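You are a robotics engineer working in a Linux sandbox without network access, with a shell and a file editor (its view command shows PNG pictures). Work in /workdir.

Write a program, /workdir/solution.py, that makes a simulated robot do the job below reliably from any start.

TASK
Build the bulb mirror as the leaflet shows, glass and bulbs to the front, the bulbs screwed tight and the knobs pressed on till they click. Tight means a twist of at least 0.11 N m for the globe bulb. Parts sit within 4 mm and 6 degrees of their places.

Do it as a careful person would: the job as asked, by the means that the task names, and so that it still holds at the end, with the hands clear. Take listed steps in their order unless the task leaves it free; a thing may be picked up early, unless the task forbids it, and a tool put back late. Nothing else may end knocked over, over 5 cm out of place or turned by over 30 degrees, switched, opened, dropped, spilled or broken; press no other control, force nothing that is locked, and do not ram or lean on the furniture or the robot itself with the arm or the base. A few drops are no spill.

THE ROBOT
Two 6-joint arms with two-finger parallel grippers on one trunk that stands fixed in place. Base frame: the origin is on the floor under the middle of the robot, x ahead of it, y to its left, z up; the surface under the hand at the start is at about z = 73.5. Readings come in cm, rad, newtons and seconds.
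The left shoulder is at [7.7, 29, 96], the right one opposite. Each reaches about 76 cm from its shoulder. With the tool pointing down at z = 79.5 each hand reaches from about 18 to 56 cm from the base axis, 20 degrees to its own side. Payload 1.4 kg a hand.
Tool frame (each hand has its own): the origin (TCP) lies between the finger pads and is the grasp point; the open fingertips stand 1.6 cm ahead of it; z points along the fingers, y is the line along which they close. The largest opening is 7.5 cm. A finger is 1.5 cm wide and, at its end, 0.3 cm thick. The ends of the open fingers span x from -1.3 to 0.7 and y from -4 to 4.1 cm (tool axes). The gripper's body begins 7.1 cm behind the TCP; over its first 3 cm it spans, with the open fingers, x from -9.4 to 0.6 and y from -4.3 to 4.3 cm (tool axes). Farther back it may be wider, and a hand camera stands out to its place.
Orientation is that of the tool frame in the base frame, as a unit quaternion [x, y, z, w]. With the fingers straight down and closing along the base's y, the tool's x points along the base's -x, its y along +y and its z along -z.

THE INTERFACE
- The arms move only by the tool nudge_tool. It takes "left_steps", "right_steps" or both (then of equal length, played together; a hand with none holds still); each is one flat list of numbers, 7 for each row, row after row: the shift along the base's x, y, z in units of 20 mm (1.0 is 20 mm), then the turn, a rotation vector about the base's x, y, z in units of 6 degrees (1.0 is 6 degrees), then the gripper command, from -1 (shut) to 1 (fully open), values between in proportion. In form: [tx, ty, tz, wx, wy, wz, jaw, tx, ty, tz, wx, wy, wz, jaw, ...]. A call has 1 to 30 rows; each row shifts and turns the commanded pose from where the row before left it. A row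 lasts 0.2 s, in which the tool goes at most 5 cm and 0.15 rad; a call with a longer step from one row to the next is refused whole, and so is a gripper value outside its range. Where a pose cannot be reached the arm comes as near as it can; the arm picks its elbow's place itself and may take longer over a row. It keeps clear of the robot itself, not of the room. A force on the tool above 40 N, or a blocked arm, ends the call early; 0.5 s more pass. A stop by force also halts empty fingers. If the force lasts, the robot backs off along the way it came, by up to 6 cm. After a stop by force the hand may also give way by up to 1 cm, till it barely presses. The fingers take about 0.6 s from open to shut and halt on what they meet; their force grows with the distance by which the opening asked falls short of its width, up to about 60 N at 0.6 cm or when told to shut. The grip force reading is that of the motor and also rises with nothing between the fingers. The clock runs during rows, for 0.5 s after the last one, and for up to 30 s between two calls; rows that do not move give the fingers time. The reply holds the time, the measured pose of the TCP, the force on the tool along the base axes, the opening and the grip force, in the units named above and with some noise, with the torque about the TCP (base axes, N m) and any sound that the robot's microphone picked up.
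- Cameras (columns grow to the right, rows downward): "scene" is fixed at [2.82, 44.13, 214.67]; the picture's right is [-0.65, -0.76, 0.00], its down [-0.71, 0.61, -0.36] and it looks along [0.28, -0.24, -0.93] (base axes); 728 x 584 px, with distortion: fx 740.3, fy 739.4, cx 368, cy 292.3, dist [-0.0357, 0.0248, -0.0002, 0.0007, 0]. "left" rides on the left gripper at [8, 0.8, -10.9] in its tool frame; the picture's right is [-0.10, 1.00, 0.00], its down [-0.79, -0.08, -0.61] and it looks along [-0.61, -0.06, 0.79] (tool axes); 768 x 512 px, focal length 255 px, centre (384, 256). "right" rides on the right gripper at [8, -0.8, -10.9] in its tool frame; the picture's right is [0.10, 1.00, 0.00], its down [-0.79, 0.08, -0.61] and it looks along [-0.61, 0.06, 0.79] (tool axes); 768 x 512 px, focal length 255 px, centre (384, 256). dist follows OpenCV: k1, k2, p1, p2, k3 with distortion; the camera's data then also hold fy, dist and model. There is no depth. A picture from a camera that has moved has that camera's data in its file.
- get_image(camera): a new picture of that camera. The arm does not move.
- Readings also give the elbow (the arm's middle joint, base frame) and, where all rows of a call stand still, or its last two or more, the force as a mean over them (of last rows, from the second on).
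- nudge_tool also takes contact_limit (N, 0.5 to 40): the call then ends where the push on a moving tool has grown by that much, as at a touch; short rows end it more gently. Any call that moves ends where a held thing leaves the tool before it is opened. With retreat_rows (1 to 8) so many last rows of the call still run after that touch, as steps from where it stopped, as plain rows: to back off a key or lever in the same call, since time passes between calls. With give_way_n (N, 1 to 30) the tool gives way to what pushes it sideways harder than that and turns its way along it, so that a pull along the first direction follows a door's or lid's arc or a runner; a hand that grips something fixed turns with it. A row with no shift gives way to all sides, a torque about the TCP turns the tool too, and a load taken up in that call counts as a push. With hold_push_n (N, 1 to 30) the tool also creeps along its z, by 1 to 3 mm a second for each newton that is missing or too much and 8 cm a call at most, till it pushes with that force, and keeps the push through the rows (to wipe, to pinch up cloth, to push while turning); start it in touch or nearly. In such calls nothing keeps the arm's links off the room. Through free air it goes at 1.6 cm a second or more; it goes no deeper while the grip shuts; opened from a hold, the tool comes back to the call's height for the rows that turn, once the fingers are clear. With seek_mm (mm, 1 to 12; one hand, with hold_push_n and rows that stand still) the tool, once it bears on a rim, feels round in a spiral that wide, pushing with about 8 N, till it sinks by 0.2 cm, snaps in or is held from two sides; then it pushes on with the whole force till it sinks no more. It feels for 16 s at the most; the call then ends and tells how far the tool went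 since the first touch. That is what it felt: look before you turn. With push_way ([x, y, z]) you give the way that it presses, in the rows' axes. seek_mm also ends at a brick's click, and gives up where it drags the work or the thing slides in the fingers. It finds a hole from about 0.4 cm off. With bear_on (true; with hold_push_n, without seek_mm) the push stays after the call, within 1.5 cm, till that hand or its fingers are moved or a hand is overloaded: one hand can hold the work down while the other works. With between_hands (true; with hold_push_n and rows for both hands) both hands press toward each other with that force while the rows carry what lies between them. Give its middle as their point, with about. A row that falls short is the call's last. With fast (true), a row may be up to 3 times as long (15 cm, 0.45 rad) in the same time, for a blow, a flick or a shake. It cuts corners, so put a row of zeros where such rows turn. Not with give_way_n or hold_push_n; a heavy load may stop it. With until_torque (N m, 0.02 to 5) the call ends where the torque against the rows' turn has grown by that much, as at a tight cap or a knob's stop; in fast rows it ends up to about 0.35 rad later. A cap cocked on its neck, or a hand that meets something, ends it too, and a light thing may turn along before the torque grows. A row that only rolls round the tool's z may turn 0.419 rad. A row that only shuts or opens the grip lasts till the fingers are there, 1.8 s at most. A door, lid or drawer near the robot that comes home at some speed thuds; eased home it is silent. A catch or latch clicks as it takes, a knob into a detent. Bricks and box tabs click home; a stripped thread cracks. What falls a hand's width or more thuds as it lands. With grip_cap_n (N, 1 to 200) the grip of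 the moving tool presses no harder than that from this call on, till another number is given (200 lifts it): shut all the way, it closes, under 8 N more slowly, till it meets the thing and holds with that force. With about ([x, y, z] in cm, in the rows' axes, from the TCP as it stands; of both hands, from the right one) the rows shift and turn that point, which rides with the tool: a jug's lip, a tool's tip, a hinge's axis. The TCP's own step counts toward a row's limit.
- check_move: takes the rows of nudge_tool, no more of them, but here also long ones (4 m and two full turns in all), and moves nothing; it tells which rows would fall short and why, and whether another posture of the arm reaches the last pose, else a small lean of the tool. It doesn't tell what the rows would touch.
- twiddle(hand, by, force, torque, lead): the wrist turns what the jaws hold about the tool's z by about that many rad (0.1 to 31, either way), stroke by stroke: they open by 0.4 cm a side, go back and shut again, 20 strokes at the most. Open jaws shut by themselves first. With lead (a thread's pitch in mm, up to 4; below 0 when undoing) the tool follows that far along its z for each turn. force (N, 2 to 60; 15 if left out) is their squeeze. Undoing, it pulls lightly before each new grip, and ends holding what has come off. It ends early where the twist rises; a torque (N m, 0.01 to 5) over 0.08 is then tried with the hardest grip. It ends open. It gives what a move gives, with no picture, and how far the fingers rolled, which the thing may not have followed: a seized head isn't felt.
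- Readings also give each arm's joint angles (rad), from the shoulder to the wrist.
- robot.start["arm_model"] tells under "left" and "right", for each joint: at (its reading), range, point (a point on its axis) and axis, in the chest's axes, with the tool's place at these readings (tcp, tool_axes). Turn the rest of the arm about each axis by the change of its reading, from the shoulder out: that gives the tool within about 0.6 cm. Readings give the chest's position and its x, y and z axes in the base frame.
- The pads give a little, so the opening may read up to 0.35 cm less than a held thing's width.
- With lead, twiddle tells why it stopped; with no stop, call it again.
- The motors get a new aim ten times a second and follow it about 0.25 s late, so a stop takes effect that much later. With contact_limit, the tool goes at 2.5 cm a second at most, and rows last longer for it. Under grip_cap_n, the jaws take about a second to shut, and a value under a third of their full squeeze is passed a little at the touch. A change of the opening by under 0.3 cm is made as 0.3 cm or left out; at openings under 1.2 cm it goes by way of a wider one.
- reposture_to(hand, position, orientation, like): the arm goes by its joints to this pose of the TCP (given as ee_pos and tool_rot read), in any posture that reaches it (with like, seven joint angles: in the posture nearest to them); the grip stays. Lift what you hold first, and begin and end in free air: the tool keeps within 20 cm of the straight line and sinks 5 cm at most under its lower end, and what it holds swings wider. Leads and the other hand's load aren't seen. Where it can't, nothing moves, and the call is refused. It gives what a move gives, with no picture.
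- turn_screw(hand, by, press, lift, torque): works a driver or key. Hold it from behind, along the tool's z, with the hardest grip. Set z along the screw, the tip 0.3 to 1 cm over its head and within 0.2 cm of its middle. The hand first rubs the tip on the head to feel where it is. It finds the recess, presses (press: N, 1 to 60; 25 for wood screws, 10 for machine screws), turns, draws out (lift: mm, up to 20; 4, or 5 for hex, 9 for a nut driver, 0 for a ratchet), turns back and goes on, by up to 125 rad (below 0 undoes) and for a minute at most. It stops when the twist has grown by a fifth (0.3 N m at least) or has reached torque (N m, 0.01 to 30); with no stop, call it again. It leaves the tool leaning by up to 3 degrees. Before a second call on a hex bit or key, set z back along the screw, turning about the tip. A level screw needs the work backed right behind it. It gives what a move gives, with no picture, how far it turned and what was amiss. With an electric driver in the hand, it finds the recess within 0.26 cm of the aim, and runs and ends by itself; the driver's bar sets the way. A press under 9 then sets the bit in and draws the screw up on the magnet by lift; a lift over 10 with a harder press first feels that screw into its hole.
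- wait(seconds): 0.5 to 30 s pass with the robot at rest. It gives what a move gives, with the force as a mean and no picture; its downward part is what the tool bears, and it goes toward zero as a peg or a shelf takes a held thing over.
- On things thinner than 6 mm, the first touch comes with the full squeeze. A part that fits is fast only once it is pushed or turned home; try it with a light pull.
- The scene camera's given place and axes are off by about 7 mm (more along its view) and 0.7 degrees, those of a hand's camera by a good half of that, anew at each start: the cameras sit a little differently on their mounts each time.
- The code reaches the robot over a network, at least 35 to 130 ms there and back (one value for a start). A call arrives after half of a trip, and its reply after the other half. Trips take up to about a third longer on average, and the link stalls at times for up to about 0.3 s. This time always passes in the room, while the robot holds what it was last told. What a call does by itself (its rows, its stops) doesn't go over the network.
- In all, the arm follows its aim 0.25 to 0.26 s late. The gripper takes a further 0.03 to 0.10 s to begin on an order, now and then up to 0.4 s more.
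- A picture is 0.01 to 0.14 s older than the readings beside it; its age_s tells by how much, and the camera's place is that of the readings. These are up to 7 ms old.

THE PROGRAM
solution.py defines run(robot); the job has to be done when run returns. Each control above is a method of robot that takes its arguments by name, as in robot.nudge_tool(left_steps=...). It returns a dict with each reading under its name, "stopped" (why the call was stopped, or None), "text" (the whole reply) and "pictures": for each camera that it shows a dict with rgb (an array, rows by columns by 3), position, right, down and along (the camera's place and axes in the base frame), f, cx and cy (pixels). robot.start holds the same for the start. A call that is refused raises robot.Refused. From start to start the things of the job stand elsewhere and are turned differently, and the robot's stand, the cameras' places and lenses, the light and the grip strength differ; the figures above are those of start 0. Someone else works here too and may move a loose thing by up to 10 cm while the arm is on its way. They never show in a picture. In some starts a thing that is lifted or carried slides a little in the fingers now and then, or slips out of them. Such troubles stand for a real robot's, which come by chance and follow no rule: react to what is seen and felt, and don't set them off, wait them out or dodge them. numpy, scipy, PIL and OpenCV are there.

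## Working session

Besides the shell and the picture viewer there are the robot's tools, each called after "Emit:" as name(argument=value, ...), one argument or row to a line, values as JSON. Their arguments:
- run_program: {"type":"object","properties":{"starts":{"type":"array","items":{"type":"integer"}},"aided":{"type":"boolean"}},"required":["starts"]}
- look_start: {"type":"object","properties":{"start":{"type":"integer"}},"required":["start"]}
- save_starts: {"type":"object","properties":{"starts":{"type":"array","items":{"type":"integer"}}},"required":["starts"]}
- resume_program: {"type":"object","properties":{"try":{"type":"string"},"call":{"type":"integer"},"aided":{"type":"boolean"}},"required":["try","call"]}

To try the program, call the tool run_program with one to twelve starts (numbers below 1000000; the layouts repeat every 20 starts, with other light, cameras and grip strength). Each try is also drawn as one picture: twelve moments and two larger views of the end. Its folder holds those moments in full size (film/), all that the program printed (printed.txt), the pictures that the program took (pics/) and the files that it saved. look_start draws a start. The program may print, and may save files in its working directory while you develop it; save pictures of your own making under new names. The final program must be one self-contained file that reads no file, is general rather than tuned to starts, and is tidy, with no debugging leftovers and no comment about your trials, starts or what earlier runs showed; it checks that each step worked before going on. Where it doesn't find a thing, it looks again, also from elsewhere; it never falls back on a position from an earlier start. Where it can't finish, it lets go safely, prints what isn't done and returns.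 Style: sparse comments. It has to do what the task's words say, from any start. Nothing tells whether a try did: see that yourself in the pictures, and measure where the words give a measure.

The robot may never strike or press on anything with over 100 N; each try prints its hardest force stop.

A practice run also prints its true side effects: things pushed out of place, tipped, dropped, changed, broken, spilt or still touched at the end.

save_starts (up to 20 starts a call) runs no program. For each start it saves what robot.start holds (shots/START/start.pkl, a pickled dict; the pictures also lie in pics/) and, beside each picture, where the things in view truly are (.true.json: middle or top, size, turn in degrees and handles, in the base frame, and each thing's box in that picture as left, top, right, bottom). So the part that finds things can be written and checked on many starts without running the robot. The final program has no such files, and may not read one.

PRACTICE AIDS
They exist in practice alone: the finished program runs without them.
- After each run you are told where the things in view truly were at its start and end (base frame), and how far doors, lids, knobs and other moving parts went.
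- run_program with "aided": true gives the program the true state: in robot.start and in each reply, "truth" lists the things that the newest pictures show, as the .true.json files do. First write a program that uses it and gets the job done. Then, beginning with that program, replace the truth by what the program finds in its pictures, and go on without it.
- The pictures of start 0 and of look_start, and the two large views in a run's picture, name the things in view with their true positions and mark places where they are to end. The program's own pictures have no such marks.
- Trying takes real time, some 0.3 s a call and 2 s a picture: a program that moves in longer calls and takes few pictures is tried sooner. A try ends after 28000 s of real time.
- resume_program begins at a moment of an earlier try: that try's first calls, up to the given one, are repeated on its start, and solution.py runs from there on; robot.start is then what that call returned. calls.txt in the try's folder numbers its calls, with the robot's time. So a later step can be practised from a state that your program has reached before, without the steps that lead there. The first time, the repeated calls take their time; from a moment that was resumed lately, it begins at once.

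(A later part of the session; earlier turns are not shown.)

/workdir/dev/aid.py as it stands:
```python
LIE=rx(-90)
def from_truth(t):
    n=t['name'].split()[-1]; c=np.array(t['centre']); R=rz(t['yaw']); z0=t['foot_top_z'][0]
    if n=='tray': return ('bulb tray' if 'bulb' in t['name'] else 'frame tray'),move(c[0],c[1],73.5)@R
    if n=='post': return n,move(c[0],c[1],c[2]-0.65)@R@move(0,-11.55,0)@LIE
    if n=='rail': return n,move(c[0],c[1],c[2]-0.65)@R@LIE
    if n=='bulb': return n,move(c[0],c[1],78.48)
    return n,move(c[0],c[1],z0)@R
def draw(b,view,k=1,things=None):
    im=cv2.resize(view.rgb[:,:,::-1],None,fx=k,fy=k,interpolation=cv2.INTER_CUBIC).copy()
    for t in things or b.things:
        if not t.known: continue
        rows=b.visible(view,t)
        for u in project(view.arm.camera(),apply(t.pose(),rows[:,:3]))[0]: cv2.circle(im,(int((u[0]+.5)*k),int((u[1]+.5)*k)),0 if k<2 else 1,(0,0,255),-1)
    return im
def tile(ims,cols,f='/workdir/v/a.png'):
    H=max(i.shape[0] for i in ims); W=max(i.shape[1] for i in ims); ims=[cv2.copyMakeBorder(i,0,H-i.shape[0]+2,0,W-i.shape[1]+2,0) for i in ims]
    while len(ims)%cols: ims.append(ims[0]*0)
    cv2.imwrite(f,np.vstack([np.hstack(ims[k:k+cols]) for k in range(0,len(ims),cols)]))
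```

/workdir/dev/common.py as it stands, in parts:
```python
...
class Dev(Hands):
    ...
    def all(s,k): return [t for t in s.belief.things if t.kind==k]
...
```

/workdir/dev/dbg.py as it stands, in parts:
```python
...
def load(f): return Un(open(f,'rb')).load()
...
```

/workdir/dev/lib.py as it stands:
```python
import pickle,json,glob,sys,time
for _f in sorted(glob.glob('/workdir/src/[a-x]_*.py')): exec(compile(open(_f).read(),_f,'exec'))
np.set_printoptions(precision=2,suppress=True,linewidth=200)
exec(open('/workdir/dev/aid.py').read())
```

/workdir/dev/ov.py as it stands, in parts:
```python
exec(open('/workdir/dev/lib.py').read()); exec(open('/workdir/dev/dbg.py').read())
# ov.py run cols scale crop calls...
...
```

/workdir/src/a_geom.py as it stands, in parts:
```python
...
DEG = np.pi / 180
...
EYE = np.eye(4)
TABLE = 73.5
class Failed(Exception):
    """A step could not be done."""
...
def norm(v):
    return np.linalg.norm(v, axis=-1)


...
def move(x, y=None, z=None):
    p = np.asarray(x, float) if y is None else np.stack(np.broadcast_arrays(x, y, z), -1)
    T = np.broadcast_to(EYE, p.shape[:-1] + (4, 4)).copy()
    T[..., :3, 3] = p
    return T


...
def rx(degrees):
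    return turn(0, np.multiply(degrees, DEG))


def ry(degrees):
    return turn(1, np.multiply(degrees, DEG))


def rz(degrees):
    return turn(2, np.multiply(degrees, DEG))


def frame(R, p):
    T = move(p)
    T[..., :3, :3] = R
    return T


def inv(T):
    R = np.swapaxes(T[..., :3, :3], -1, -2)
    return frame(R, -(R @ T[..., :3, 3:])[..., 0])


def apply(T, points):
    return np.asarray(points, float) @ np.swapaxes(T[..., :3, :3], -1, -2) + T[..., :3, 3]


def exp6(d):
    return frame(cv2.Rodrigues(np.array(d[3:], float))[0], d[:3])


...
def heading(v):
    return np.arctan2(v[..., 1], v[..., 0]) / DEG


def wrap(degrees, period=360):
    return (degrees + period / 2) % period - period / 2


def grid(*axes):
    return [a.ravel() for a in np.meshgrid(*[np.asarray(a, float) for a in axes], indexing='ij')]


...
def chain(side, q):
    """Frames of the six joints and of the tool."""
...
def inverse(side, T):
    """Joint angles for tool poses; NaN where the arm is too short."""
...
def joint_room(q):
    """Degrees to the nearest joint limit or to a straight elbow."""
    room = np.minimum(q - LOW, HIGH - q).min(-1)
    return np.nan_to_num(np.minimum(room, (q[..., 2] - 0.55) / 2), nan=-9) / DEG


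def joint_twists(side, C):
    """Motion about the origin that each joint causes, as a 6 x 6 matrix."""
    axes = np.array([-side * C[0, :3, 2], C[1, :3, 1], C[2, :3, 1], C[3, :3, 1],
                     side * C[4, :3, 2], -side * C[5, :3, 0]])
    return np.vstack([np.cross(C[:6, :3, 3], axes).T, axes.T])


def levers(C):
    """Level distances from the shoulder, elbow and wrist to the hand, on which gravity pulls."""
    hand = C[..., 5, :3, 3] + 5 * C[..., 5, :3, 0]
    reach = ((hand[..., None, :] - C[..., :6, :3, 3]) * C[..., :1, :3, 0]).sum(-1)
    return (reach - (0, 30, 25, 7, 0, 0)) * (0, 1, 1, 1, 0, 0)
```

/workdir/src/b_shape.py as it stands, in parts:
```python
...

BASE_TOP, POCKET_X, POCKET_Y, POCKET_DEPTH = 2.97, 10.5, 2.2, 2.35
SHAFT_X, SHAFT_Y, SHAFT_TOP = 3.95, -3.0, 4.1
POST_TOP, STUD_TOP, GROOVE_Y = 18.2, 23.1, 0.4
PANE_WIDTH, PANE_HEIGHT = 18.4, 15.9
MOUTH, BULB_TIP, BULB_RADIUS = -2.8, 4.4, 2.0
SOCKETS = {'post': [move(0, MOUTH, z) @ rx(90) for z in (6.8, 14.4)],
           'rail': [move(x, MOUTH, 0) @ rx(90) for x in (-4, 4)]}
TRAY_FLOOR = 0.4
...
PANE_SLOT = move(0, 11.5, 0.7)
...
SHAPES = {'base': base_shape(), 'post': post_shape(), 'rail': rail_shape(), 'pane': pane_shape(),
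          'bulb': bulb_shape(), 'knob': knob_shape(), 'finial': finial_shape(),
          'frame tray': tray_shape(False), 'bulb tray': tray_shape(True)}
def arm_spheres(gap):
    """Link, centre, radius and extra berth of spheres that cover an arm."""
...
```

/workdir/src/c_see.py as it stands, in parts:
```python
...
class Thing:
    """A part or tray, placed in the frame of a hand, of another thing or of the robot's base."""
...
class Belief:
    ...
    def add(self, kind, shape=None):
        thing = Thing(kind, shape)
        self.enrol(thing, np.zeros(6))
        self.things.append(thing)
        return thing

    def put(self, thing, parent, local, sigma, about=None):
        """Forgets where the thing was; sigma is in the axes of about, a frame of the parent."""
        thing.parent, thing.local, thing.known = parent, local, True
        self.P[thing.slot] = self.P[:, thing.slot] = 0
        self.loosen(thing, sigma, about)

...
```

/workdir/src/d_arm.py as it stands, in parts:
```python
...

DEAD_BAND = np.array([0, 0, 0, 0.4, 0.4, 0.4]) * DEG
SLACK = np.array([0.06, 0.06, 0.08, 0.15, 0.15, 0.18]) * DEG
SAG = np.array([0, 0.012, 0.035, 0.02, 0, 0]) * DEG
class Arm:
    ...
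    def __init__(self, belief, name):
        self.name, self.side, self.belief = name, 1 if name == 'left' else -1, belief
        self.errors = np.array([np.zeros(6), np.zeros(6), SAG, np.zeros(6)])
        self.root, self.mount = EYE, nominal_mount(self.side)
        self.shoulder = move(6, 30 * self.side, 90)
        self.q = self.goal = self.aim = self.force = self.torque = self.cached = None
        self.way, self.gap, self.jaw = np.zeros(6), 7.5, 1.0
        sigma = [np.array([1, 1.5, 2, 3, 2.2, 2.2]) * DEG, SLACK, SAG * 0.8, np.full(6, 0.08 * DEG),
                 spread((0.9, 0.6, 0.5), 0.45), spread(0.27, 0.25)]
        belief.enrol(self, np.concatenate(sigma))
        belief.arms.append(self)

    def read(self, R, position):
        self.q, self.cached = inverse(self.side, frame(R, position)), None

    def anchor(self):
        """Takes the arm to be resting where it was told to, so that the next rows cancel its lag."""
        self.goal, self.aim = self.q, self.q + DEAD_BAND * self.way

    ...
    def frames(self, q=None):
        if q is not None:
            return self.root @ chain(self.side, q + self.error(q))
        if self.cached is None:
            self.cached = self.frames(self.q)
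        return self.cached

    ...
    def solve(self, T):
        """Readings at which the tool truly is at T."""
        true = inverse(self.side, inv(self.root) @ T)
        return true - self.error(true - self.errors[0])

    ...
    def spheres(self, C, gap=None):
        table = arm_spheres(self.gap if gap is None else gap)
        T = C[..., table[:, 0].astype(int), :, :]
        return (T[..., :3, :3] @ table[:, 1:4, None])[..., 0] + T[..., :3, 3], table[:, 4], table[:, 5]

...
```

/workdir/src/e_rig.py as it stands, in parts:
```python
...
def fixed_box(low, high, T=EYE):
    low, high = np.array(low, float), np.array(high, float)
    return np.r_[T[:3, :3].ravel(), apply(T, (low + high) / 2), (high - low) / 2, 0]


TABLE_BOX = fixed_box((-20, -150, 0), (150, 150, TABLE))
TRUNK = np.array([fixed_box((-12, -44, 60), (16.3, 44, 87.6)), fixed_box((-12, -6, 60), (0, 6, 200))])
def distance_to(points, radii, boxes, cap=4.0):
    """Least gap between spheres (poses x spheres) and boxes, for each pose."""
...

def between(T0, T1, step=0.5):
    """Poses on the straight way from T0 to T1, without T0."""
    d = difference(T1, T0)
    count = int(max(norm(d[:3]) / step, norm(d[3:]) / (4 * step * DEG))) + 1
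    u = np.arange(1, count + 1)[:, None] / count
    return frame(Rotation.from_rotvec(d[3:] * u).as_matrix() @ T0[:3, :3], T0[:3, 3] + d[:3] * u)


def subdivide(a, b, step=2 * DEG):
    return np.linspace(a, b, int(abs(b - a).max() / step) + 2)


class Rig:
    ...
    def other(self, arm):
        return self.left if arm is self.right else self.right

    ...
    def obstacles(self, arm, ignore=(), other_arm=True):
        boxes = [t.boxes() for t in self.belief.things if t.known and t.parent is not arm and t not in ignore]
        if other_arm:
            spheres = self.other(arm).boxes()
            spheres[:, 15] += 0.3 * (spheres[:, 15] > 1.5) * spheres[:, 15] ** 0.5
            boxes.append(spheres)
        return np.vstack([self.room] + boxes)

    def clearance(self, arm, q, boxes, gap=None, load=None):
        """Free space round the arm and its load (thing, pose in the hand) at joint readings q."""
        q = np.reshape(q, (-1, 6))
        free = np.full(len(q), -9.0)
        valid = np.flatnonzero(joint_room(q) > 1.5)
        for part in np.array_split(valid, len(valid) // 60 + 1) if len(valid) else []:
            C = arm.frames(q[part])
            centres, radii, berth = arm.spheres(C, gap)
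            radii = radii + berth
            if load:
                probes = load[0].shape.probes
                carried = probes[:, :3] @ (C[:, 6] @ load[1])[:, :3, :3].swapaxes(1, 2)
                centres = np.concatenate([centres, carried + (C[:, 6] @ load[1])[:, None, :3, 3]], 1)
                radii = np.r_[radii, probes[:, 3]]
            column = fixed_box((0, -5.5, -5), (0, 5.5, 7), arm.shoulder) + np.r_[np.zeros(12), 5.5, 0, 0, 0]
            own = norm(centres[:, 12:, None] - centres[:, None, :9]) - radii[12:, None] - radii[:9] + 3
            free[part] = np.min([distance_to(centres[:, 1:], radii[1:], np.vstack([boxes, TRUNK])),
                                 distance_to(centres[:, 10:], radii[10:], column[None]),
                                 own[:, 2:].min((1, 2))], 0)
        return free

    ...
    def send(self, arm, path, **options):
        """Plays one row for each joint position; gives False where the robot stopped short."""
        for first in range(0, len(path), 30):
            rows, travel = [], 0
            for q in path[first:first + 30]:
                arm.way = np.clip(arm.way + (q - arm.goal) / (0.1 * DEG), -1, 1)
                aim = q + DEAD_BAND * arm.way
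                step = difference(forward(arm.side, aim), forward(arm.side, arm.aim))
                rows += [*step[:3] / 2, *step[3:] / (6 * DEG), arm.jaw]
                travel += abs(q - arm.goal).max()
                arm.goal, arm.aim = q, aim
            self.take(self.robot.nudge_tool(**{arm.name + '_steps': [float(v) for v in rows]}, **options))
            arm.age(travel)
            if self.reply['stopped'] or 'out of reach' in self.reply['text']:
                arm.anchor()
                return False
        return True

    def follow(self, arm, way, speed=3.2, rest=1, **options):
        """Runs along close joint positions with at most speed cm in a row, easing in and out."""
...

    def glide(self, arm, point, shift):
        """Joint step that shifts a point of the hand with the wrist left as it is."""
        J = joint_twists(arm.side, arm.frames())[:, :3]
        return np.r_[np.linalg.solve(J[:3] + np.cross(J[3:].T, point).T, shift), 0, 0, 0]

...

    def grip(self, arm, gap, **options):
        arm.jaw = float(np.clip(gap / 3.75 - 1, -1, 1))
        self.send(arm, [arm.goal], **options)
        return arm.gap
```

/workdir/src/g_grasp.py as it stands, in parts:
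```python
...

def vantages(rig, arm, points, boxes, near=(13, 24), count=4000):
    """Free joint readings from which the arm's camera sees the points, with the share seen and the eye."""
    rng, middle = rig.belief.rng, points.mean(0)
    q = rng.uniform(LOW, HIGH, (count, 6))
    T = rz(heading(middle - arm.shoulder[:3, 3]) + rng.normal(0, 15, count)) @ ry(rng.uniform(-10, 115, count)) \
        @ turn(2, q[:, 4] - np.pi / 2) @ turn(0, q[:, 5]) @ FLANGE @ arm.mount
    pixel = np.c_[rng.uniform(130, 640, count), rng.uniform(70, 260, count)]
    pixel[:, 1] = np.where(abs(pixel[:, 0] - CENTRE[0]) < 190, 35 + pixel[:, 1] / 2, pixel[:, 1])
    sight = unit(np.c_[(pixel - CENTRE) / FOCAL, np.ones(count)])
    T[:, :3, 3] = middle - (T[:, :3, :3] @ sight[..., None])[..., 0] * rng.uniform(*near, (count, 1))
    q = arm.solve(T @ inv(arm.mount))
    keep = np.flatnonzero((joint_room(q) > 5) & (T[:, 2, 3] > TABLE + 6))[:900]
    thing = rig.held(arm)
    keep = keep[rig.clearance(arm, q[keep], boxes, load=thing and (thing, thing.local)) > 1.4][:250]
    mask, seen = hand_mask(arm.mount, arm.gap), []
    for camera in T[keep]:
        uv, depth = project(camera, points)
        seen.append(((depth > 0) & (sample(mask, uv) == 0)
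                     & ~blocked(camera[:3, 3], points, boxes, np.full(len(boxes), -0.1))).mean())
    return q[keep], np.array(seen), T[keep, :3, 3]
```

```bash
cd /workdir; python - <<'E'
import re
def sub(f,a,b):
    s=open(f).read(); assert a in s,(f,a); open(f,'w').write(s.replace(a,b))
sub('src/d_arm.py',"DEAD_BAND = np.array([0, 0, 0, 0.4, 0.4, 0.4]) * DEG\n","PLAY = np.array([[0.04, 0.18, 0.11, 0.6, 0.52, 0.5], [0, 0.006, 0.004, 0.02, 0, 0]]) * DEG\n")
sub('src/d_arm.py',"self.goal, self.aim = self.q, self.q + DEAD_BAND * self.way","self.play = PLAY[0] + PLAY[1] * levers(chain(self.side, self.q))\n        self.goal, self.aim = self.q, self.q + self.play * self.way")
sub('src/d_arm.py',"self.q = self.goal = self.aim = self.force","self.q = self.goal = self.aim = self.play = self.force")
sub('src/e_rig.py',"aim = q + DEAD_BAND * arm.way","aim = q + arm.play * arm.way")
sub('src/b_shape.py',"2.97, 10.5, 2.2, 2.35","2.97, 10.5, 2.2, 2.2")
s=open('src/e_rig.py').read()
a=s.index("    def glide("); b=s.index("    def grip(")
s=s[:a]+'''    def step(self, arm, T, point=(0, 0, 0), slack=0.5, speed=0.7):
        """A short, exact move of a point of the hand; the sticky wrist isn't reversed for less than slack degrees."""
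        arm.anchor()
        goal, aim = arm.solve(T), apply(T, point)
        if not joint_room(goal) > 0.3:
            raise Failed(f'a move lies out of the {arm.name} arm\\'s reach')
        lazy = (abs(goal - arm.q) < slack * DEG) & ((goal - arm.q) * arm.way < 0) & (np.arange(6) > 2)
        goal = np.where(lazy, arm.q, goal)
        J = joint_twists(arm.side, arm.frames())[:, :3]
        goal[:3] += np.linalg.solve(J[:3] + np.cross(J[3:].T, aim).T, aim - apply(arm.pose(goal), point))
        return self.follow(arm, subdivide(arm.q, goal)[1:], speed)

'''+s[b:]
s=s.replace('''def between(T0''','''def shifted(T, boxes):
    return np.c_[(T[:3, :3] @ boxes[:, :9].reshape(-1, 3, 3)).reshape(-1, 9), apply(T, boxes[:, 9:12]), boxes[:, 12:]]


def placed(T, spheres):
    """Centres of spheres in each of the poses T."""
    return spheres[:, :3] @ T[..., :3, :3].swapaxes(-1, -2) + T[..., None, :3, 3]


def room_for(T, spheres, boxes):
    """Least gap between a rigid set of spheres and boxes, for each of the poses T."""
    flat = T.reshape(-1, 4, 4)
    parts = [distance_to(placed(part, spheres), spheres[:, 3], boxes)
             for part in np.array_split(flat, len(flat) // 100 + 1)]
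    return np.concatenate(parts).reshape(T.shape[:-2])


def between(T0''')
s=s.replace('''                carried = probes[:, :3] @ (C[:, 6] @ load[1])[:, :3, :3].swapaxes(1, 2)
                centres = np.concatenate([centres, carried + (C[:, 6] @ load[1])[:, None, :3, 3]], 1)
''','''                centres = np.concatenate([centres, placed(C[:, 6] @ load[1], probes)], 1)
''')
open('src/e_rig.py','w').write(s)
s=open('src/g_grasp.py').read()
v=s[s.index("def vantages("):]
open('src/g_grasp.py','w').write('''

# ---------------------------------------------------------------- grasps and seats

class Handling:
    """How one kind of part is held, and how it slides down its z to get home."""

    def __init__(self, grasps, costs, width, grip, twins, stroke, keys, push, lift=3):
        self.grasps, self.costs, self.width, self.grip, self.twins = grasps, costs, width, grip, twins
        self.stroke, self.keys, self.push, self.lift = stroke, np.array(keys, float), push, lift
        self.opening = min(width + 2.2, 7.5)


def handlings():
    spins = rz(np.arange(0, 360, 15))
    z, tilt, flip = grid((10.6, 8.5, 13), np.arange(-40, 51, 10), (0, 180))
    post = Handling(move(0, -0.5, z) @ rz(90) @ ry(90 + tilt) @ rz(flip), 0.1 * abs(z - 10) + abs(tilt - 20) / 100,
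                    3.6, 50, EYE[None], POCKET_DEPTH, [(-1.8, 0, 0), (1.8, 0, 0)], 7, 5)
    x, tilt, flip = grid((0, -2, 2), np.arange(-40, 41, 10), (0, 180))
    back = 0.05 + 1.6 * np.cos(tilt * DEG) + 1.0 * abs(np.sin(tilt * DEG))
    rail = Handling(move(x, -back, 0) @ rz(tilt) @ rx(-90) @ rz(flip), 0.15 * abs(x) + abs(tilt) / 60, 3.6, 50,
                    ry([0, 180]), STUD_TOP - POST_TOP, [(-POCKET_X, 0, -1.8), (POCKET_X, 0, -1.8)], 7, 5)
    x, tilt, flip, lean = grid((0, -2.5, 2.5, -5, 5), np.arange(-60, 61, 10), (0, 180), (0, 6, 12, 18))
    pane = Handling(move(x, 0, PANE_HEIGHT - 0.4) @ rx(lean) @ ry(180 + tilt) @ rz(flip),
                    0.1 * abs(x) + abs(tilt) / 150 + lean / 5, 0.4, 50, EYE[None], PANE_HEIGHT + 0.1,
                    [(-PANE_WIDTH / 2, 0, 0), (PANE_WIDTH / 2, 0, 0)], 6, 3.5)
    tilt = np.arange(-30, 31, 10)
    bulb = Handling(ry(180 + tilt), abs(tilt) / 25, 4.0, 20, spins, THREAD, [(0, 0, -BULB_TIP)], 2.5, 4)
    tilt = np.arange(-60, 61, 10)
    ends = move(0, 0, 1.6 * np.cos(tilt * DEG) + 1.0 * abs(np.sin(tilt * DEG))) @ ry(180 + tilt)
    knob = Handling(move(0, 0, 0.4) @ ends, abs(tilt) / 60, 2.4, 60, spins, SHAFT_TOP - BASE_TOP, [(0, 0, 0)], 28)
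    finial = Handling(move(0, 0, 0.5) @ ends, abs(tilt) / 100, 2.1, 30, spins, 1.3, [(0, 0, 0)], 6)
    return {'post': post, 'rail': rail, 'pane': pane, 'bulb': bulb, 'knob': knob, 'finial': finial}


def hand_spheres(gap):
    rows = arm_spheres(gap)
    rows = rows[rows[:, 0] == 6]
    return np.c_[rows[:, 1:4], rows[:, 4] + rows[:, 5]]


def stack(*poses):
    return np.stack(np.broadcast_arrays(*poses), -3)


def longest_run(ok):
    """Along the first axis, the length of the longest cyclic run of True and the index where it ends."""
    runs, run = [], np.zeros(ok.shape[1:], int)
    for row in np.concatenate([ok, ok]):
        run = (run + 1) * row
        runs.append(np.minimum(run, len(ok)))
    return np.max(runs, 0), np.argmax(runs, 0) % len(ok)


THREAD = 1.4
HANDLING = handlings()


class Seat:
    """A place in the mirror, in the frame of its base; hosts are the seats of the parts that carry it."""

    def __init__(self, kind, local, hosts=()):
        self.kind, self.local, self.hosts, self.how = kind, local, hosts, HANDLING[kind]
        self.thing, self.done, self.poses, self.free = None, False, None, None

    def boxes(self):
        return Thing(self.kind).boxes(self.local)

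    def prepare(self, boxes):
        """Tool poses for each twin and grasp, and which of them keep the hand clear of the mirror."""
        how = self.how
        T = self.local @ how.twins[:, None] @ how.grasps
        heights = np.linspace(0, how.stroke + 1.8, 2 + int(how.stroke / 3))[1:]
        self.poses = stack(T, T @ move(0, 0, -3), *[move(self.local[:3, 2] * h) @ T for h in heights])
        self.free = room_for(self.poses, hand_spheres(how.width + 0.8), boxes).min(-1) > 0.1
        if self.kind == 'pane':
            self.free &= abs(how.grasps[:, 1, 2]) < 0.01

    def merit(self, ease):
        """Merit of each grasp and its best twin, from the ease of each twin (first axis) and grasp."""
        if self.kind != 'bulb':
            return ease.max(0) - self.how.costs, ease.argmax(0)
        length, end = longest_run(ease > 0)
        return np.where(length > 4, 0.6 + np.minimum(length, 10) / 8, -9) - self.how.costs, end


def mirror_seats():
    """The leaflet's steps in their order."""
    foot = BASE_TOP - POCKET_DEPTH
    posts = [Seat('post', move(x, POCKET_Y, foot)) for x in (POCKET_X, -POCKET_X)]
    rail = Seat('rail', move(0, POCKET_Y, foot + POST_TOP + 1.8), posts)
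    seats = posts + [Seat('pane', move(0, POCKET_Y + GROOVE_Y, BASE_TOP), posts), rail]
    seats += [Seat('finial', post.local @ move(0, 0, POST_TOP + 3.6), [post]) for post in posts]
    seats += [Seat('knob', move(x, SHAFT_Y, BASE_TOP)) for x in (-SHAFT_X, SHAFT_X)]
    sockets = [(post, T) for T in SOCKETS['post'] for post in posts[::-1]] + [(rail, T) for T in SOCKETS['rail']]
    seats += [Seat('bulb', host.local @ T @ move(0, 0, BULB_TIP - THREAD), [host]) for host, T in sockets]
    boxes = [Thing('base').boxes(), fixed_box((-50, -50, -9), (50, 50, 0))]
    for seat in seats:
        seat.prepare(np.vstack(boxes))
        boxes.append(seat.boxes())
    return seats


def base_handles(with_posts):
    """Tool poses and widths for dragging the base: by a pocket's wall, or by a post once both are in."""
    if with_posts:
        x, way, tilt, flip = grid((-POCKET_X, POCKET_X), (0, 1), np.arange(0, 61, 10), (0, 180))
        yaw = np.where(way, 90 + 90 * np.sign(x), 90)
        back = np.where(way, 0.7, 1.5) * np.cos(tilt * DEG)
        T = move(x, POCKET_Y, 11.4) @ rz(yaw) @ move(-back, 0, 0) @ ry(90 + tilt) @ rz(flip)
        return T, np.where(way, 3.0, 3.6), tilt / 100 + 0.3 * (1 - way)
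    x, way, tilt, flip = grid((-1, 1), (0, 1), (-20, -10, 0, 10, 20), (0, 180))
    T = move(np.where(way, 13.4 * x, POCKET_X * x), np.where(way, POCKET_Y, 4.85), BASE_TOP + 0.45) @ rz(90 * way)
    return T @ ry(180 + tilt) @ rz(flip) @ move(0.45, 0, 0), np.where(way, 2.2, 2.3), abs(tilt) / 40


def ease_of(room, free=0.6):
    return np.where((room > 3) & (free > 0.1), np.minimum(free, 0.6) + np.minimum(room, 12) / 10, -9)


def comfort(rig, arm, poses, boxes, gap, load=None, wanted=True):
    """How well the arm does at all of these poses (last axis); below 0 where it can't."""
    q = arm.solve(poses)
    room = np.where(wanted, joint_room(q).min(-1), -9)
    free = np.full(room.shape, -9.0)
    free[room > 3] = rig.clearance(arm, q[room > 3], boxes, gap, load).reshape(-1, q.shape[-2]).min(1)
    return ease_of(room, free)


def rate_picks(rig, arm, thing, pose=None, wanted=True):
    """Ease of each twin and grasp of a part where it lies."""
    how, pose = HANDLING[thing.kind], thing.pose() if pose is None else pose
    T = pose @ how.twins[:, None] @ how.grasps
    poses = stack(T, T @ move(0, 0, -2), T @ move(0, 0, -4), move(Z * how.lift) @ T)
    boxes = rig.obstacles(arm, [thing], other_arm=False)
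    if thing.kind != 'pane':
        boxes = np.vstack([boxes, thing.boxes(pose)])
    return comfort(rig, arm, poses, boxes, how.opening, wanted=wanted)


'''+v)
open('src/h_plan.py','w').write('''

# ---------------------------------------------------------------- planning

SMALL = ('finial', 'knob', 'bulb')
FOOTPRINT = np.c_[np.stack(grid(np.linspace(-13.5, 13.5, 15), np.linspace(-5, 5, 6), [1.6]), 1), np.full(90, 1.3)]


class Planner(Rig):
    """Chooses hands, grasps and where the mirror stands."""

    def __init__(self, robot):
        super().__init__(robot)
        self.seats, self.base, self.front_edge, self.middle = mirror_seats(), None, None, None

    def mirror(self):
        return [t for t in self.belief.things if t.known and self.base in (t, t.parent)]

    def loose(self, *kinds):
        return [t for t in self.belief.things if t.known and t.parent is None and t.kind in kinds]

    def seat_pose(self, seat):
        """Where a seat truly is, given how the parts that carry it stand."""
        hosts = [host.thing.pose() @ inv(host.local) for host in seat.hosts] or [self.base.pose()]
        if len(hosts) == 1:
            return hosts[0] @ seat.local
        keys = apply(seat.local, seat.how.keys + Z * seat.how.stroke)
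        a, b = apply(hosts[1], keys[0]), apply(hosts[0], keys[1])
        return move((a + b) / 2) @ rz(heading(b - a)) @ move(-keys.mean(0)) @ seat.local

    def rate_seat(self, arm, seat, stand=None):
        """Ease of each twin and grasp at a seat, with the earlier seats filled."""
        stand = self.base.pose() if stand is None else stand
        before = self.seats[:self.seats.index(seat)]
        gone = self.loose(*{s.kind for s in before if not s.done} - {seat.kind}) + [seat.thing]
        mirror = np.vstack([self.base.boxes(EYE)] + [s.boxes() for s in before])
        boxes = np.vstack([self.obstacles(arm, gone + self.mirror(), other_arm=False), shifted(stand, mirror)])
        return comfort(self, arm, stand @ seat.poses, boxes, seat.how.width + 0.8, wanted=seat.free)

    def supply_costs(self, kind):
        """For each arm, what each grasp costs in regrasping, on average over the parts of a kind."""
        costs = {}
        for arm in self.belief.arms:
            direct = [rate_picks(self, arm, thing).max(0) > 0 for thing in self.loose(kind)]
            each = [np.where(ok, 0, 0.8 if ok.any() or kind not in SMALL else 20) for ok in direct]
            costs[arm] = np.mean(each, 0) if each else 0
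        return costs

    def stands(self, ignore):
        """Poses of the base on the free table between the trays."""
        x, y, yaw = grid(self.front_edge + np.arange(7, 34, 2), self.middle + np.arange(-10, 11, 2),
                         np.arange(-60, 61, 10))
        T = move(x, y, TABLE) @ rz(yaw - 90)
        return T[self.fits(T, ignore, 0.8)]

    def fits(self, T, ignore, berth, overhang=1):
        boxes = np.vstack([self.obstacles(None, self.mirror() + ignore, other_arm=False)[1:], TRUNK])
        on_table = placed(T, FOOTPRINT)[..., 0].min(-1) > self.front_edge - overhang
        return on_table & (room_for(T, FOOTPRINT, boxes) > berth)

    def choose_stand(self, seats):
        """The pose of the base that serves most of the coming seats, and the way there."""
        small = self.loose(*SMALL)
        T = self.stands(small)
        supply = {kind: self.supply_costs(kind) for kind in {s.kind for s in seats}}
        alive, score = np.ones(len(T), bool), np.zeros(len(T))
        served = np.zeros(len(T), int)
        for seat in seats:
            best = np.full(len(T), -9.0)
            for arm in self.belief.arms:
                if alive.any() and np.min(supply[seat.kind][arm]) < 5:
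                    ease = np.full((alive.sum(),) + seat.free.shape, -9.0)
                    q = inverse(arm.side, (inv(arm.root) @ T[alive])[:, None, None] @ seat.poses[seat.free])
                    ease[:, seat.free] = ease_of(joint_room(q - arm.errors[0]).min(-1) - 2)
                    merit = seat.merit(ease.swapaxes(0, 1))[0] - supply[seat.kind][arm]
                    best[alive] = np.maximum(best[alive], merit.max(1))
            alive &= (best > -2) & ((seat.kind != 'bulb') | (abs(heading(T[:, :3, 1])) < 36))
            score += alive * (best + 1)
            served += alive
        here = self.base.pose()
        score -= norm(T[:, :2, 3] - here[:2, 3]) / 30 + 0.7 * ~self.fits(T, [], 0.8)
        options = []
        for k in np.argsort(-score)[:40]:
            count = next((i for i, seat in enumerate(seats[:served[k]])
                          if not self.can_serve(seat, supply[seat.kind], T[k])), served[k])
            way = self.drag_way(T[k], small) if count else None
            if way is not None:
                options.append((score[k] * count / served[k], k, way))
                if count == served[k] or len(options) > 5:
                    break
        if not options:
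            raise Failed(f'there is no place for the mirror from which a {seats[0].kind} can be fitted')
        return max(options, key=lambda option: option[0])[2]

    def can_serve(self, seat, supply, stand=None):
        return any((seat.merit(self.rate_seat(arm, seat, stand))[0] - supply[arm]).max() > -2
                   for arm in self.belief.arms if np.min(supply[arm]) < 5)

    def drag_way(self, goal, ignore):
        """Close poses along which the base can slide to a goal, or None."""
        start, rng = self.base.pose(), self.belief.rng
        start = move(*start[:2, 3], TABLE) @ rz(heading(start[:3, 0]))
        yaw = wrap(heading(goal[:3, 0]) - heading(start[:3, 0]))
        best = None
        for attempt in range(60):
            centres = [start[:3, 3], goal[:3, 3]]
            shares = [0, 1]
            if attempt:
                via = np.r_[goal[0, 3] + rng.normal(0, 4), self.middle + rng.normal(0, 2), TABLE]
                centres[1:1], shares[1:1] = [via, via], [rng.random() * 0.3, 1 - rng.random() * 0.3]
            knots = np.c_[centres, np.array(shares) * yaw / 4]
            knots = np.vstack([knots[:1]] + [subdivide(a, b, 0.7)[1:] for a, b in zip(knots, knots[1:])])
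            way = move(knots[:, :3]) @ rz(heading(start[:3, 0]) + knots[:, 3] * 4)
            if self.fits(way[2:], ignore, 0.1, 7).all():
                cost = len(way) + 30 * (not self.fits(way[2:], [], 0.1, 7).all()) \\
                    + 20 * (not self.fits(way[4:], ignore, 0.7, 7).all() if len(way) > 4 else 0)
                if best is None or cost < best[0]:
                    best = cost, way
                if cost == len(way) and not attempt:
                    break
        return best and best[1]

    def choose_handle(self, way):
        """Arm, tool pose on the base, width and the number of poses of the way that this grip can serve."""
        handles, widths, costs = base_handles(self.seats[1].done)
        mirror = np.vstack([t.boxes(t.local if t.parent else EYE) for t in self.mirror()])
        if not self.seats[1].done:
            mirror = mirror[1:]
        options = []
        for arm in self.belief.arms:
            boxes = self.obstacles(arm, self.mirror(), other_arm=False)
            room = joint_room(arm.solve(way[:, None, None] @ stack(handles, handles @ move(0, 0, -4))))
            for k in np.flatnonzero(room[0].min(1) > 4):
                count = 0
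                for i in sorted({*range(0, len(way), 3), len(way) - 1}):
                    T = way[i] @ handles[k] @ move(0, 0, [0, -4])
                    near = np.vstack([boxes, shifted(way[i], mirror)])
                    if room[i, k].min() < 4 or self.clearance(arm, arm.solve(T), near, widths[k] + 1).min() < 0.1:
                        break
                    count = i + 1
                ease = min(room[:max(count, 1), k].min(), 12) / 10
                options.append((count / len(way) * 8 + ease - costs[k], arm, handles[k], widths[k], count))
        best = max(options, key=lambda option: option[0], default=None)
        if best is None or best[-1] < min(4, len(way)):
            raise Failed('no hand can move the base')
        return best[1:]

    def choose_grasp(self, seat, things):
        """Thing, arm and grasp for a seat, and whether the thing can be picked up in that grasp."""
        options = []
        for arm in self.belief.arms:
            merit = seat.merit(self.rate_seat(arm, seat))[0]
            for thing in things if merit.max() > -2 else []:
                ease = rate_picks(self, arm, thing).max(0)
                if ease.max() > 0 or thing.kind not in SMALL:
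                    score = merit + np.where(ease > 0, ease, -0.5)
                    options.append((score.max(), thing, arm, merit, ease[score.argmax()] > 0, ease))
        return max(options, key=lambda option: option[0], default=[None] * 6)[1:]

    def plan_handover(self, thing, arm, merit):
        """The other hand's twin and grasp, this hand's grasp, and the pose in which the thing changes hands."""
        how, giver, rng = HANDLING[thing.kind], self.other(arm), self.belief.rng
        ease = rate_picks(self, giver, thing) if self.held(giver) is None else None
        gives = ease.max(0) - how.costs
        theirs, ours = hand_spheres(how.width), hand_spheres(how.opening)
        pairs = []
        for i in np.argsort(-gives)[:25]:
            for j in np.argsort(-merit)[:12]:
                if ease[:, i].max() > 0 and merit[j] > -2:
                    held = squared(how.grasps[i]) if thing.kind == 'pane' else how.grasps[i]
                    a = apply(held, theirs[:, :3])
                    b = placed(how.grasps[j] @ move(0, 0, [0, -2, -4]), ours)[:, :, None]
                    if (norm(a - b) - theirs[:, 3] - ours[:, 3:]).min() > 0.7:
                        pairs.append((gives[i] + merit[j], i, j, held))
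        count = 1500
        for _, i, j, held in sorted(pairs, key=lambda pair: -pair[0])[:14]:
            tilt = 14 if thing.kind == 'pane' else 60
            T = move(rng.uniform((27, -20, 86), (52, 25, 104), (count, 3))) @ rz(rng.uniform(0, 360, count)) \\
                @ rx(rng.normal(0, tilt, count)) @ ry(rng.normal(0, tilt, count)) @ move(-centre_of(thing))
            q = [hand.solve(T[:, None] @ G @ move(0, 0, [0, -4])) for hand, G in ((giver, held), (arm, how.grasps[j]))]
            room = np.minimum(joint_room(q[0]).min(1), joint_room(q[1]).min(1))
            boxes = self.obstacles(arm, [thing], other_arm=False)
            for k in np.argsort(-np.minimum(room, 14) - 20 * T[:, 2, 2] * (thing.kind == 'pane'))[:60]:
                if room[k] > 6 and room_for(T[k], thing.shape.probes, np.vstack([boxes, TRUNK])) > 2.5 \\
                        and self.clearance(giver, q[0][k], boxes).min() > 1.5 \\
                        and self.clearance(arm, q[1][k], boxes).min() > 1.5 \\
                        and self.clearance(arm, q[1][k], giver.boxes(q[0][k, 0]), how.opening).min() > 0.8:
                    return ease[:, i].argmax(), i, j, T[k]
        return None

    def plan_relay(self, thing, arm, merit=None, avoid=None):
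        """Twin and grasp with which to set a thing down, and a spot from which a good grasp can take it."""
        how, rng, pose = HANDLING[thing.kind], self.belief.rng, thing.pose()
        ease = rate_picks(self, arm, thing)
        boxes = np.vstack([self.obstacles(arm, [thing], other_arm=False)[1:], TRUNK] + ([] if avoid is None else [avoid]))
        trays = self.loose('frame tray', 'bulb tray')
        count = 400
        x = self.front_edge + rng.uniform(3, 36, count)
        y = self.middle + arm.side * rng.uniform(-18, 48, count)
        floor = TABLE + TRAY_FLOOR * sum((abs(apply(inv(t.pose()), np.c_[x, y, x * 0])[:, :2]) < (13, 16)).all(1)
                                         for t in trays)
        lowest = (placed(pose, thing.shape.probes)[:, 2] - thing.shape.probes[:, 3]).min()
        middle = apply(pose, centre_of(thing))
        T = move(x, y, floor + middle[2] - lowest) @ rz(rng.uniform(0, 360, count)) @ move(-middle) @ pose
        free = room_for(move(0, 0, 1.0) @ T, thing.shape.probes, boxes)
        wide = np.c_[thing.shape.probes[:, :3], thing.shape.probes[:, 3] + 1.0]
        on_table = placed(T, wide)[..., 0].min(1) > self.front_edge + 1
        free = np.minimum(free, room_for(T, wide, boxes[boxes[:, 11] + boxes[:, 14] > TABLE + 1]))
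        spots = np.flatnonzero((free > 0.5) & on_table)
        best = None
        for k in spots[np.argsort(norm(T[spots, :2, 3] - pose[:2, 3]))][::max(1, len(spots) // 30)]:
            there = rate_picks(self, arm, thing, T[k])
            carry = np.minimum(ease.max(0), there.max(0)) if thing.kind in SMALL else np.minimum(ease, there).max(0)
            g = (carry - how.costs).argmax()
            score = carry[g] - how.costs[g] + (0 if merit is None else (there.max(0) + merit).max())
            if carry[g] > 0 and score > -2 and (best is None or score > best[0] + 0.2):
                twin = ease[:, g].argmax() if thing.kind in SMALL else np.minimum(ease, there)[:, g].argmax()
                best = score, twin, g, T[k] @ how.twins[there[:, g].argmax() if thing.kind in SMALL else twin]
        return best and best[1:]


def centre_of(thing):
    return Z * {'post': 9, 'pane': 8, 'knob': 1, 'finial': 1.6}.get(thing.kind, 0)


def squared(grasp):
    """A grasp of the pane once the pads lie flat on it."""
    twist = np.cross(grasp[:3, 1], Y * np.sign(grasp[1, 1]))
    return frame(exp6(np.r_[0, 0, 0, twist])[:3, :3] @ grasp[:3, :3], grasp[:3, 3])
''')
E
git init -q . 2>/dev/null; mv src/h_hands.py src/i_hands.py
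cat > dev/lay.py <<'E'
class Fake:
    def __init__(s,i): s.start=pickle.load(open(f'/workdir/shots/{i}/start.pkl','rb'))
def room_of(x0): return np.array([TABLE_BOX,fixed_box((0,-100,0),(30,100,30),move(x0+20.5,0,TABLE)@ry(30)),fixed_box((x0+28,-100,105),(150,100,140))])
def layout(i,cls=None):
    rig=(cls or Planner)(Fake(i)); T={}
    for f in sorted(glob.glob(f'/workdir/shots/{i}/pics/*.true.json')):
        for t in json.load(open(f))['things']: T[(t['name'],tuple(t['centre']))]=t
    b=rig.belief; P={}
    for t in T.values():
        k,M=from_truth(t)
        if k in SHAPES and 'tray' not in k: th=b.add(k); b.put(th,None,M,np.zeros(6)); P.setdefault(k,[]).append(th)
    th=b.add('bulb tray'); b.put(th,None,P['pane'][0].pose()@inv(PANE_SLOT),np.zeros(6)); P['bulb tray']=[th]
    r=P['rail'][0].pose(); M=move(r[0,3],r[1,3],TABLE)@rz(heading(r[:3,0])-90)@move(7.6,-2.2,0)
    th=b.add('frame tray'); b.put(th,None,M,np.zeros(6)); P['frame tray']=[th]
    x0=P['bulb tray'][0].pose()[0,3]; rig.room=room_of(x0); rig.base=P['base'][0]; rig.front_edge=x0-17
    rig.middle=(P['bulb tray'][0].pose()[1,3]+M[1,3])/2
    return rig,P
E
cat > dev/plan0.py <<'E'
exec(open('/workdir/dev/lib.py').read()); exec(open('/workdir/dev/lay.py').read())
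f=lambda T:'(%.0f,%.0f|%.0f)'%(*T[:2,3],heading(T[:3,1]))
for i in map(int,sys.argv[1:]):
    t0=time.time(); s,P=layout(i); out=[]
    try:
        for k,seat in enumerate(s.seats):
            for att in range(2):
                thing,arm,merit,direct,ease=s.choose_grasp(seat,s.loose(seat.kind)) if (k or att) else [None]*5
                if thing: break
                way=s.choose_stand(s.seats[k:]); out.append('STAND'+f(way[-1])+('!' if not s.fits(way[2:],[],0.1,7).all() else ''))
                for _ in range(6):
                    if len(way)<2: break
                    a,G,w,n=s.choose_handle(way); out.append('d%s%d/%d'%(a.name[0],n,len(way))); s.base.local=way[n-1]; way=way[n-1:]
            tag=seat.kind[:2]+arm.name[0].upper()+'%.1f'%merit.max()
            if not direct:
                r=s.plan_relay(thing,arm,merit) if thing.kind!='pane' and ease.max()>0 else None
                h=s.plan_handover(thing,arm,merit) if r is None and thing.kind not in SMALL else None
                tag+='+relay' if r else '+hand(%.1f)'%seat.how.costs[h[1]] if h else '+NONE'
            out.append(tag); s.belief.put(thing,s.base,seat.local,np.zeros(6)); seat.thing=thing; seat.done=True
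    except Failed as e: out.append('FAIL '+str(e))
    print(i,'%.0fs'%(time.time()-t0),' '.join(out),flush=True)
E
export OMP_NUM_THREADS=1 OPENBLAS_NUM_THREADS=1; (timeout 280 python dev/plan0.py 14 9 1 3 &  timeout 280 python dev/plan0.py 18 6 0 5; wait)
```

```text
18 3s STAND(46,19|30) dl17/17 poL1.7+NONE poL1.7+NONE paL0.9+NONE raR1.5+NONE fiL1.4 FAIL there is no place for the mirror from which a finial can be fitted
6 3s STAND(46,8|30) dr34/40 dr7/7 poL1.7+NONE poL1.7+NONE paL1.0+NONE raL1.4 fiL1.3 FAIL there is no place for the mirror from which a finial can be fitted
14 6s STAND(43,7|20) dr18/18 poL1.7 poL1.7+NONE paL1.1+NONE raL1.2 fiL1.4 fiL1.6 knL1.0 knR1.0+relay STAND(45,7|10) dl5/5 buR0.4 buR0.6 buR1.3 buR1.2 buR1.9 buR1.9
0 3s STAND(46,18|30) dl41/41 poL1.7 poL1.7+NONE paL1.0+hand(0.4) raL1.2 fiL1.4 fiL1.6 knL1.0 knL1.0 buL0.7 buR0.7 buR1.5 buR1.9 buR1.9 buR1.9
9 3s STAND(47,19|30) dl11/11 poL1.7 poL1.7+NONE paL0.8+NONE raL1.2 fiL1.4 fiL1.6 knL1.0 knL1.0 buR0.8 buR1.1 buR1.5 buR1.9 buR1.9 buR1.9
1 3s STAND(41,19|30) dl32/32 poL1.7 poR1.7+NONE paL1.3+hand(0.4) raL0.5 fiL1.5 FAIL there is no place for the mirror from which a finial can be fitted
5 5s STAND(40,-9|-20) dr12/12 poL1.7 poL1.7 paR1.3+NONE raL1.5 fiR1.6 fiL1.4 knL1.0 knR1.0+relay buR0.6 STAND(46,-5|-10) dl10/10 buR0.7 buR1.9 buR1.2 buR1.9 buR1.9
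3 5s STAND(32,11|20) dl20/20 poL1.7 poL1.1+NONE paL1.3+NONE raR1.5+NONE fiL1.6 FAIL there is no place for the mirror from which a finial can be fitted
```

```bash
cd /workdir; cat > /tmp/a.py <<'E'
exec(open('/workdir/dev/lib.py').read()); exec(open('/workdir/dev/lay.py').read())
z, tilt, flip = grid((10.6, 8.5, 13), np.arange(-40, 51, 10), (0, 180))
px, pt, pf, pl = grid((0, -2.5, 2.5, -5, 5), np.arange(-60, 61, 10), (0, 180), (0, 6, 12, 18))
def rng_(ok,*a):
    return ' '.join('z%g f%d:%d..%d'%(zz,ff,tilt[m].min(),tilt[m].max()) for zz in(8.5,10.6,13) for ff in(0,180) if (m:=ok&(z==zz)&(flip==ff)).any())
for i in (14,9,18,6,3):
    s,P=layout(i)
    for t in P['post']: print(i,'pick',rng_(rate_picks(s,s.left,t).max(0)>0))
    if i==14:
        for seat in s.seats[:2]:
            print(' free',rng_(seat.free[0])); print(' seat',rng_(s.rate_seat(s.left,seat,move(43,7,TABLE)@rz(-70))[0]>0))
for i in range(20):
    s,P=layout(i); e=rate_picks(s,s.right,P['pane'][0])[0]
    print(i,P['pane'][0].pose()[:2,3],[(l,int((e[pl==l]>0).sum())) for l in(0,6,12,18)],[(px[k],pt[k],pf[k],pl[k]) and '%g/%d/%d/%d'%(px[k],pt[k],pf[k],pl[k]) for k in np.argsort(HANDLING['pane'].costs-e)[:4] if e[k]>0],
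      'rail',(rate_picks(s,s.left,P['rail'][0])>0).sum(),'fi',[(rate_picks(s,s.left,t)>0).any(0).sum() for t in P['finial']],'kn',[(rate_picks(s,s.right,t)>0).any(0).sum() for t in P['knob']])
ok=s.seats[2].free[0]; print(sorted({(px[k],pt[k],pf[k]) for k in np.flatnonzero(ok) if abs(pt[k])>=30}))
E
OMP_NUM_THREADS=1 timeout 250 python /tmp/a.py | sed 's/np.int64//g; s/np.float64//g'
```

```text
14 pick z8.5 f0:-30..10 z10.6 f0:-30..10 z13 f0:-40..10
14 pick z8.5 f0:-30..10 z10.6 f0:-40..10 z13 f0:-40..10
 free z8.5 f0:20..50 z8.5 f180:30..50 z10.6 f0:10..50 z10.6 f180:20..50 z13 f0:0..50 z13 f180:0..50
 seat z8.5 f0:20..50 z8.5 f180:40..50 z10.6 f0:10..50 z10.6 f180:40..50 z13 f0:0..50 z13 f180:40..50
 free z8.5 f0:20..50 z8.5 f180:30..50 z10.6 f0:10..50 z10.6 f180:20..50 z13 f0:0..50 z13 f180:0..50
 seat z8.5 f0:20..50 z10.6 f0:10..50 z13 f0:10..50
9 pick z8.5 f0:-40..10 z10.6 f0:-30..0 z13 f0:-30..0
9 pick z8.5 f0:-30..10 z10.6 f0:-30..0 z13 f0:-40..0
18 pick z8.5 f0:-30..-10 z10.6 f0:-30..-20 z13 f0:-40..-20
18 pick z8.5 f0:-40..-10 z10.6 f0:-40..-10 z13 f0:-40..-20
6 pick z8.5 f0:-40..0 z10.6 f0:-30..0 z13 f0:-30..-10
6 pick z8.5 f0:-40..0 z10.6 f0:-40..0 z13 f0:-40..-10
3 pick z8.5 f180:-10..40 z10.6 f180:-10..30 z13 f180:-10..20
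3 pick z8.5 f0:-20..10 z10.6 f0:-40..10 z13 f0:-40..10
0 [ 57.4 -16.3] [(0, 28), (6, 45), (12, 62), (18, 71)] ['0/50/0/0', '0/60/0/0', '0/40/0/0', '-2.5/50/0/0'] rail 20 fi [(9), (4)] kn [(9), (9)]
1 [ 46. -20.] [(0, 80), (6, 89), (12, 92), (18, 95)] ['0/0/0/0', '0/10/0/0', '0/10/180/0', '0/0/180/0'] rail 38 fi [(7), (8)] kn [(8), (8)]
2 [ 51.8 -24.5] [(0, 41), (6, 85), (12, 96), (18, 102)] ['0/10/0/0', '0/20/0/0', '-2.5/20/0/0', '-5/30/0/0'] rail 38 fi [(7), (10)] kn [(8), (9)]
3 [ 47.5 -31.1] [(0, 78), (6, 97), (12, 102), (18, 104)] ['0/0/180/0', '0/0/0/0', '0/-10/0/0', '0/-10/180/0'] rail 40 fi [(9), (8)] kn [(1), (5)]
4 [ 47.1 -24.9] [(0, 80), (6, 96), (12, 100), (18, 103)] ['0/0/0/0', '0/0/180/0', '0/10/0/0', '0/10/180/0'] rail 40 fi [(3), (1)] kn [(8), (0)]
5 [ 47.6 -34. ] [(0, 77), (6, 97), (12, 99), (18, 103)] ['0/0/180/0', '0/0/0/0', '0/-10/180/0', '0/-10/0/0'] rail 42 fi [(0), (3)] kn [(8), (8)]
6 [ 61.8 -34.5] [(0, 0), (6, 0), (12, 0), (18, 8)] ['2.5/-10/180/18', '2.5/-30/0/18', '2.5/-40/0/18', '5/-10/180/18'] rail 28 fi [(8), (10)] kn [(9), (9)]
7 [ 62.1 -18.5] [(0, 0), (6, 0), (12, 0), (18, 33)] ['0/20/0/18', '0/50/180/18', '0/30/0/18', '0/40/180/18'] rail 20 fi [(7), (10)] kn [(9), (9)]
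8 [ 61.8 -29.5] [(0, 0), (6, 0), (12, 0), (18, 1)] ['-5/30/180/18'] rail 28 fi [(8), (8)] kn [(9), (9)]
9 [ 56.1 -18.6] [(0, 6), (6, 46), (12, 76), (18, 88)] ['-5/50/0/0', '-2.5/50/0/0', '-2.5/40/0/0', '-5/60/0/0'] rail 28 fi [(9), (8)] kn [(9), (9)]
10 [ 46.3 -29. ] [(0, 84), (6, 97), (12, 101), (18, 104)] ['0/0/180/0', '0/0/0/0', '0/-10/180/0', '0/-10/0/0'] rail 40 fi [(8), (0)] kn [(0), (7)]
11 [ 46.3 -23.3] [(0, 84), (6, 95), (12, 99), (18, 98)] ['0/0/0/0', '0/0/180/0', '0/10/0/0', '0/10/180/0'] rail 42 fi [(3), (1)] kn [(8), (7)]
12 [ 51.8 -24.5] [(0, 41), (6, 85), (12, 96), (18, 102)] ['0/10/0/0', '0/20/0/0', '-2.5/20/0/0', '-5/30/0/0'] rail 36 fi [(7), (4)] kn [(8), (8)]
13 [ 51.8 -34.5] [(0, 38), (6, 85), (12, 97), (18, 101)] ['0/-10/180/0', '0/-20/180/0', '0/0/180/0', '2.5/-20/180/0'] rail 40 fi [(0), (10)] kn [(9), (0)]
14 [ 46.8 -34.9] [(0, 81), (6, 97), (12, 99), (18, 103)] ['0/0/180/0', '0/0/0/0', '0/-10/180/0', '0/-10/0/0'] rail 42 fi [(1), (1)] kn [(8), (8)]
15 [ 56.8 -29.5] [(0, 0), (6, 0), (12, 77), (18, 96)] ['0/0/0/12', '0/0/180/12', '0/-10/0/12', '0/10/180/12'] rail 34 fi [(7), (8)] kn [(2), (9)]
16 [ 46.  -30.6] [(0, 85), (6, 97), (12, 100), (18, 104)] ['0/0/180/0', '0/0/0/0', '0/-10/180/0', '0/-10/0/0'] rail 40 fi [(0), (1)] kn [(7), (0)]
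17 [ 46.8 -29.5] [(0, 81), (6, 97), (12, 102), (18, 105)] ['0/0/180/0', '0/0/0/0', '0/-10/180/0', '0/-10/0/0'] rail 42 fi [(9), (8)] kn [(8), (7)]
18 [ 61.3 -12.8] [(0, 0), (6, 0), (12, 0), (18, 5)] ['0/50/180/18', '-2.5/60/180/18', '-2.5/50/180/18', '-5/60/180/18'] rail 14 fi [(8), (10)] kn [(9), (9)]
19 [ 46.8 -19.5] [(0, 79), (6, 91), (12, 92), (18, 97)] ['0/0/0/0', '0/10/0/0', '0/10/180/0', '0/20/0/0'] rail 40 fi [(6), (0)] kn [(0), (8)]
[((-5.0), (-30.0), (0.0)), ((-5.0), (30.0), (0.0)), ((-2.5), (-40.0), (0.0)), ((-2.5), (-30.0), (0.0)), ((0.0), (-40.0), (0.0)), ((0.0), (-30.0), (0.0)), ((0.0), (30.0), (180.0)), ((0.0), (40.0), (180.0)), ((2.5), (30.0), (180.0)), ((2.5), (40.0), (180.0)), ((5.0), (-30.0), (180.0)), ((5.0), (30.0), (180.0))]
```

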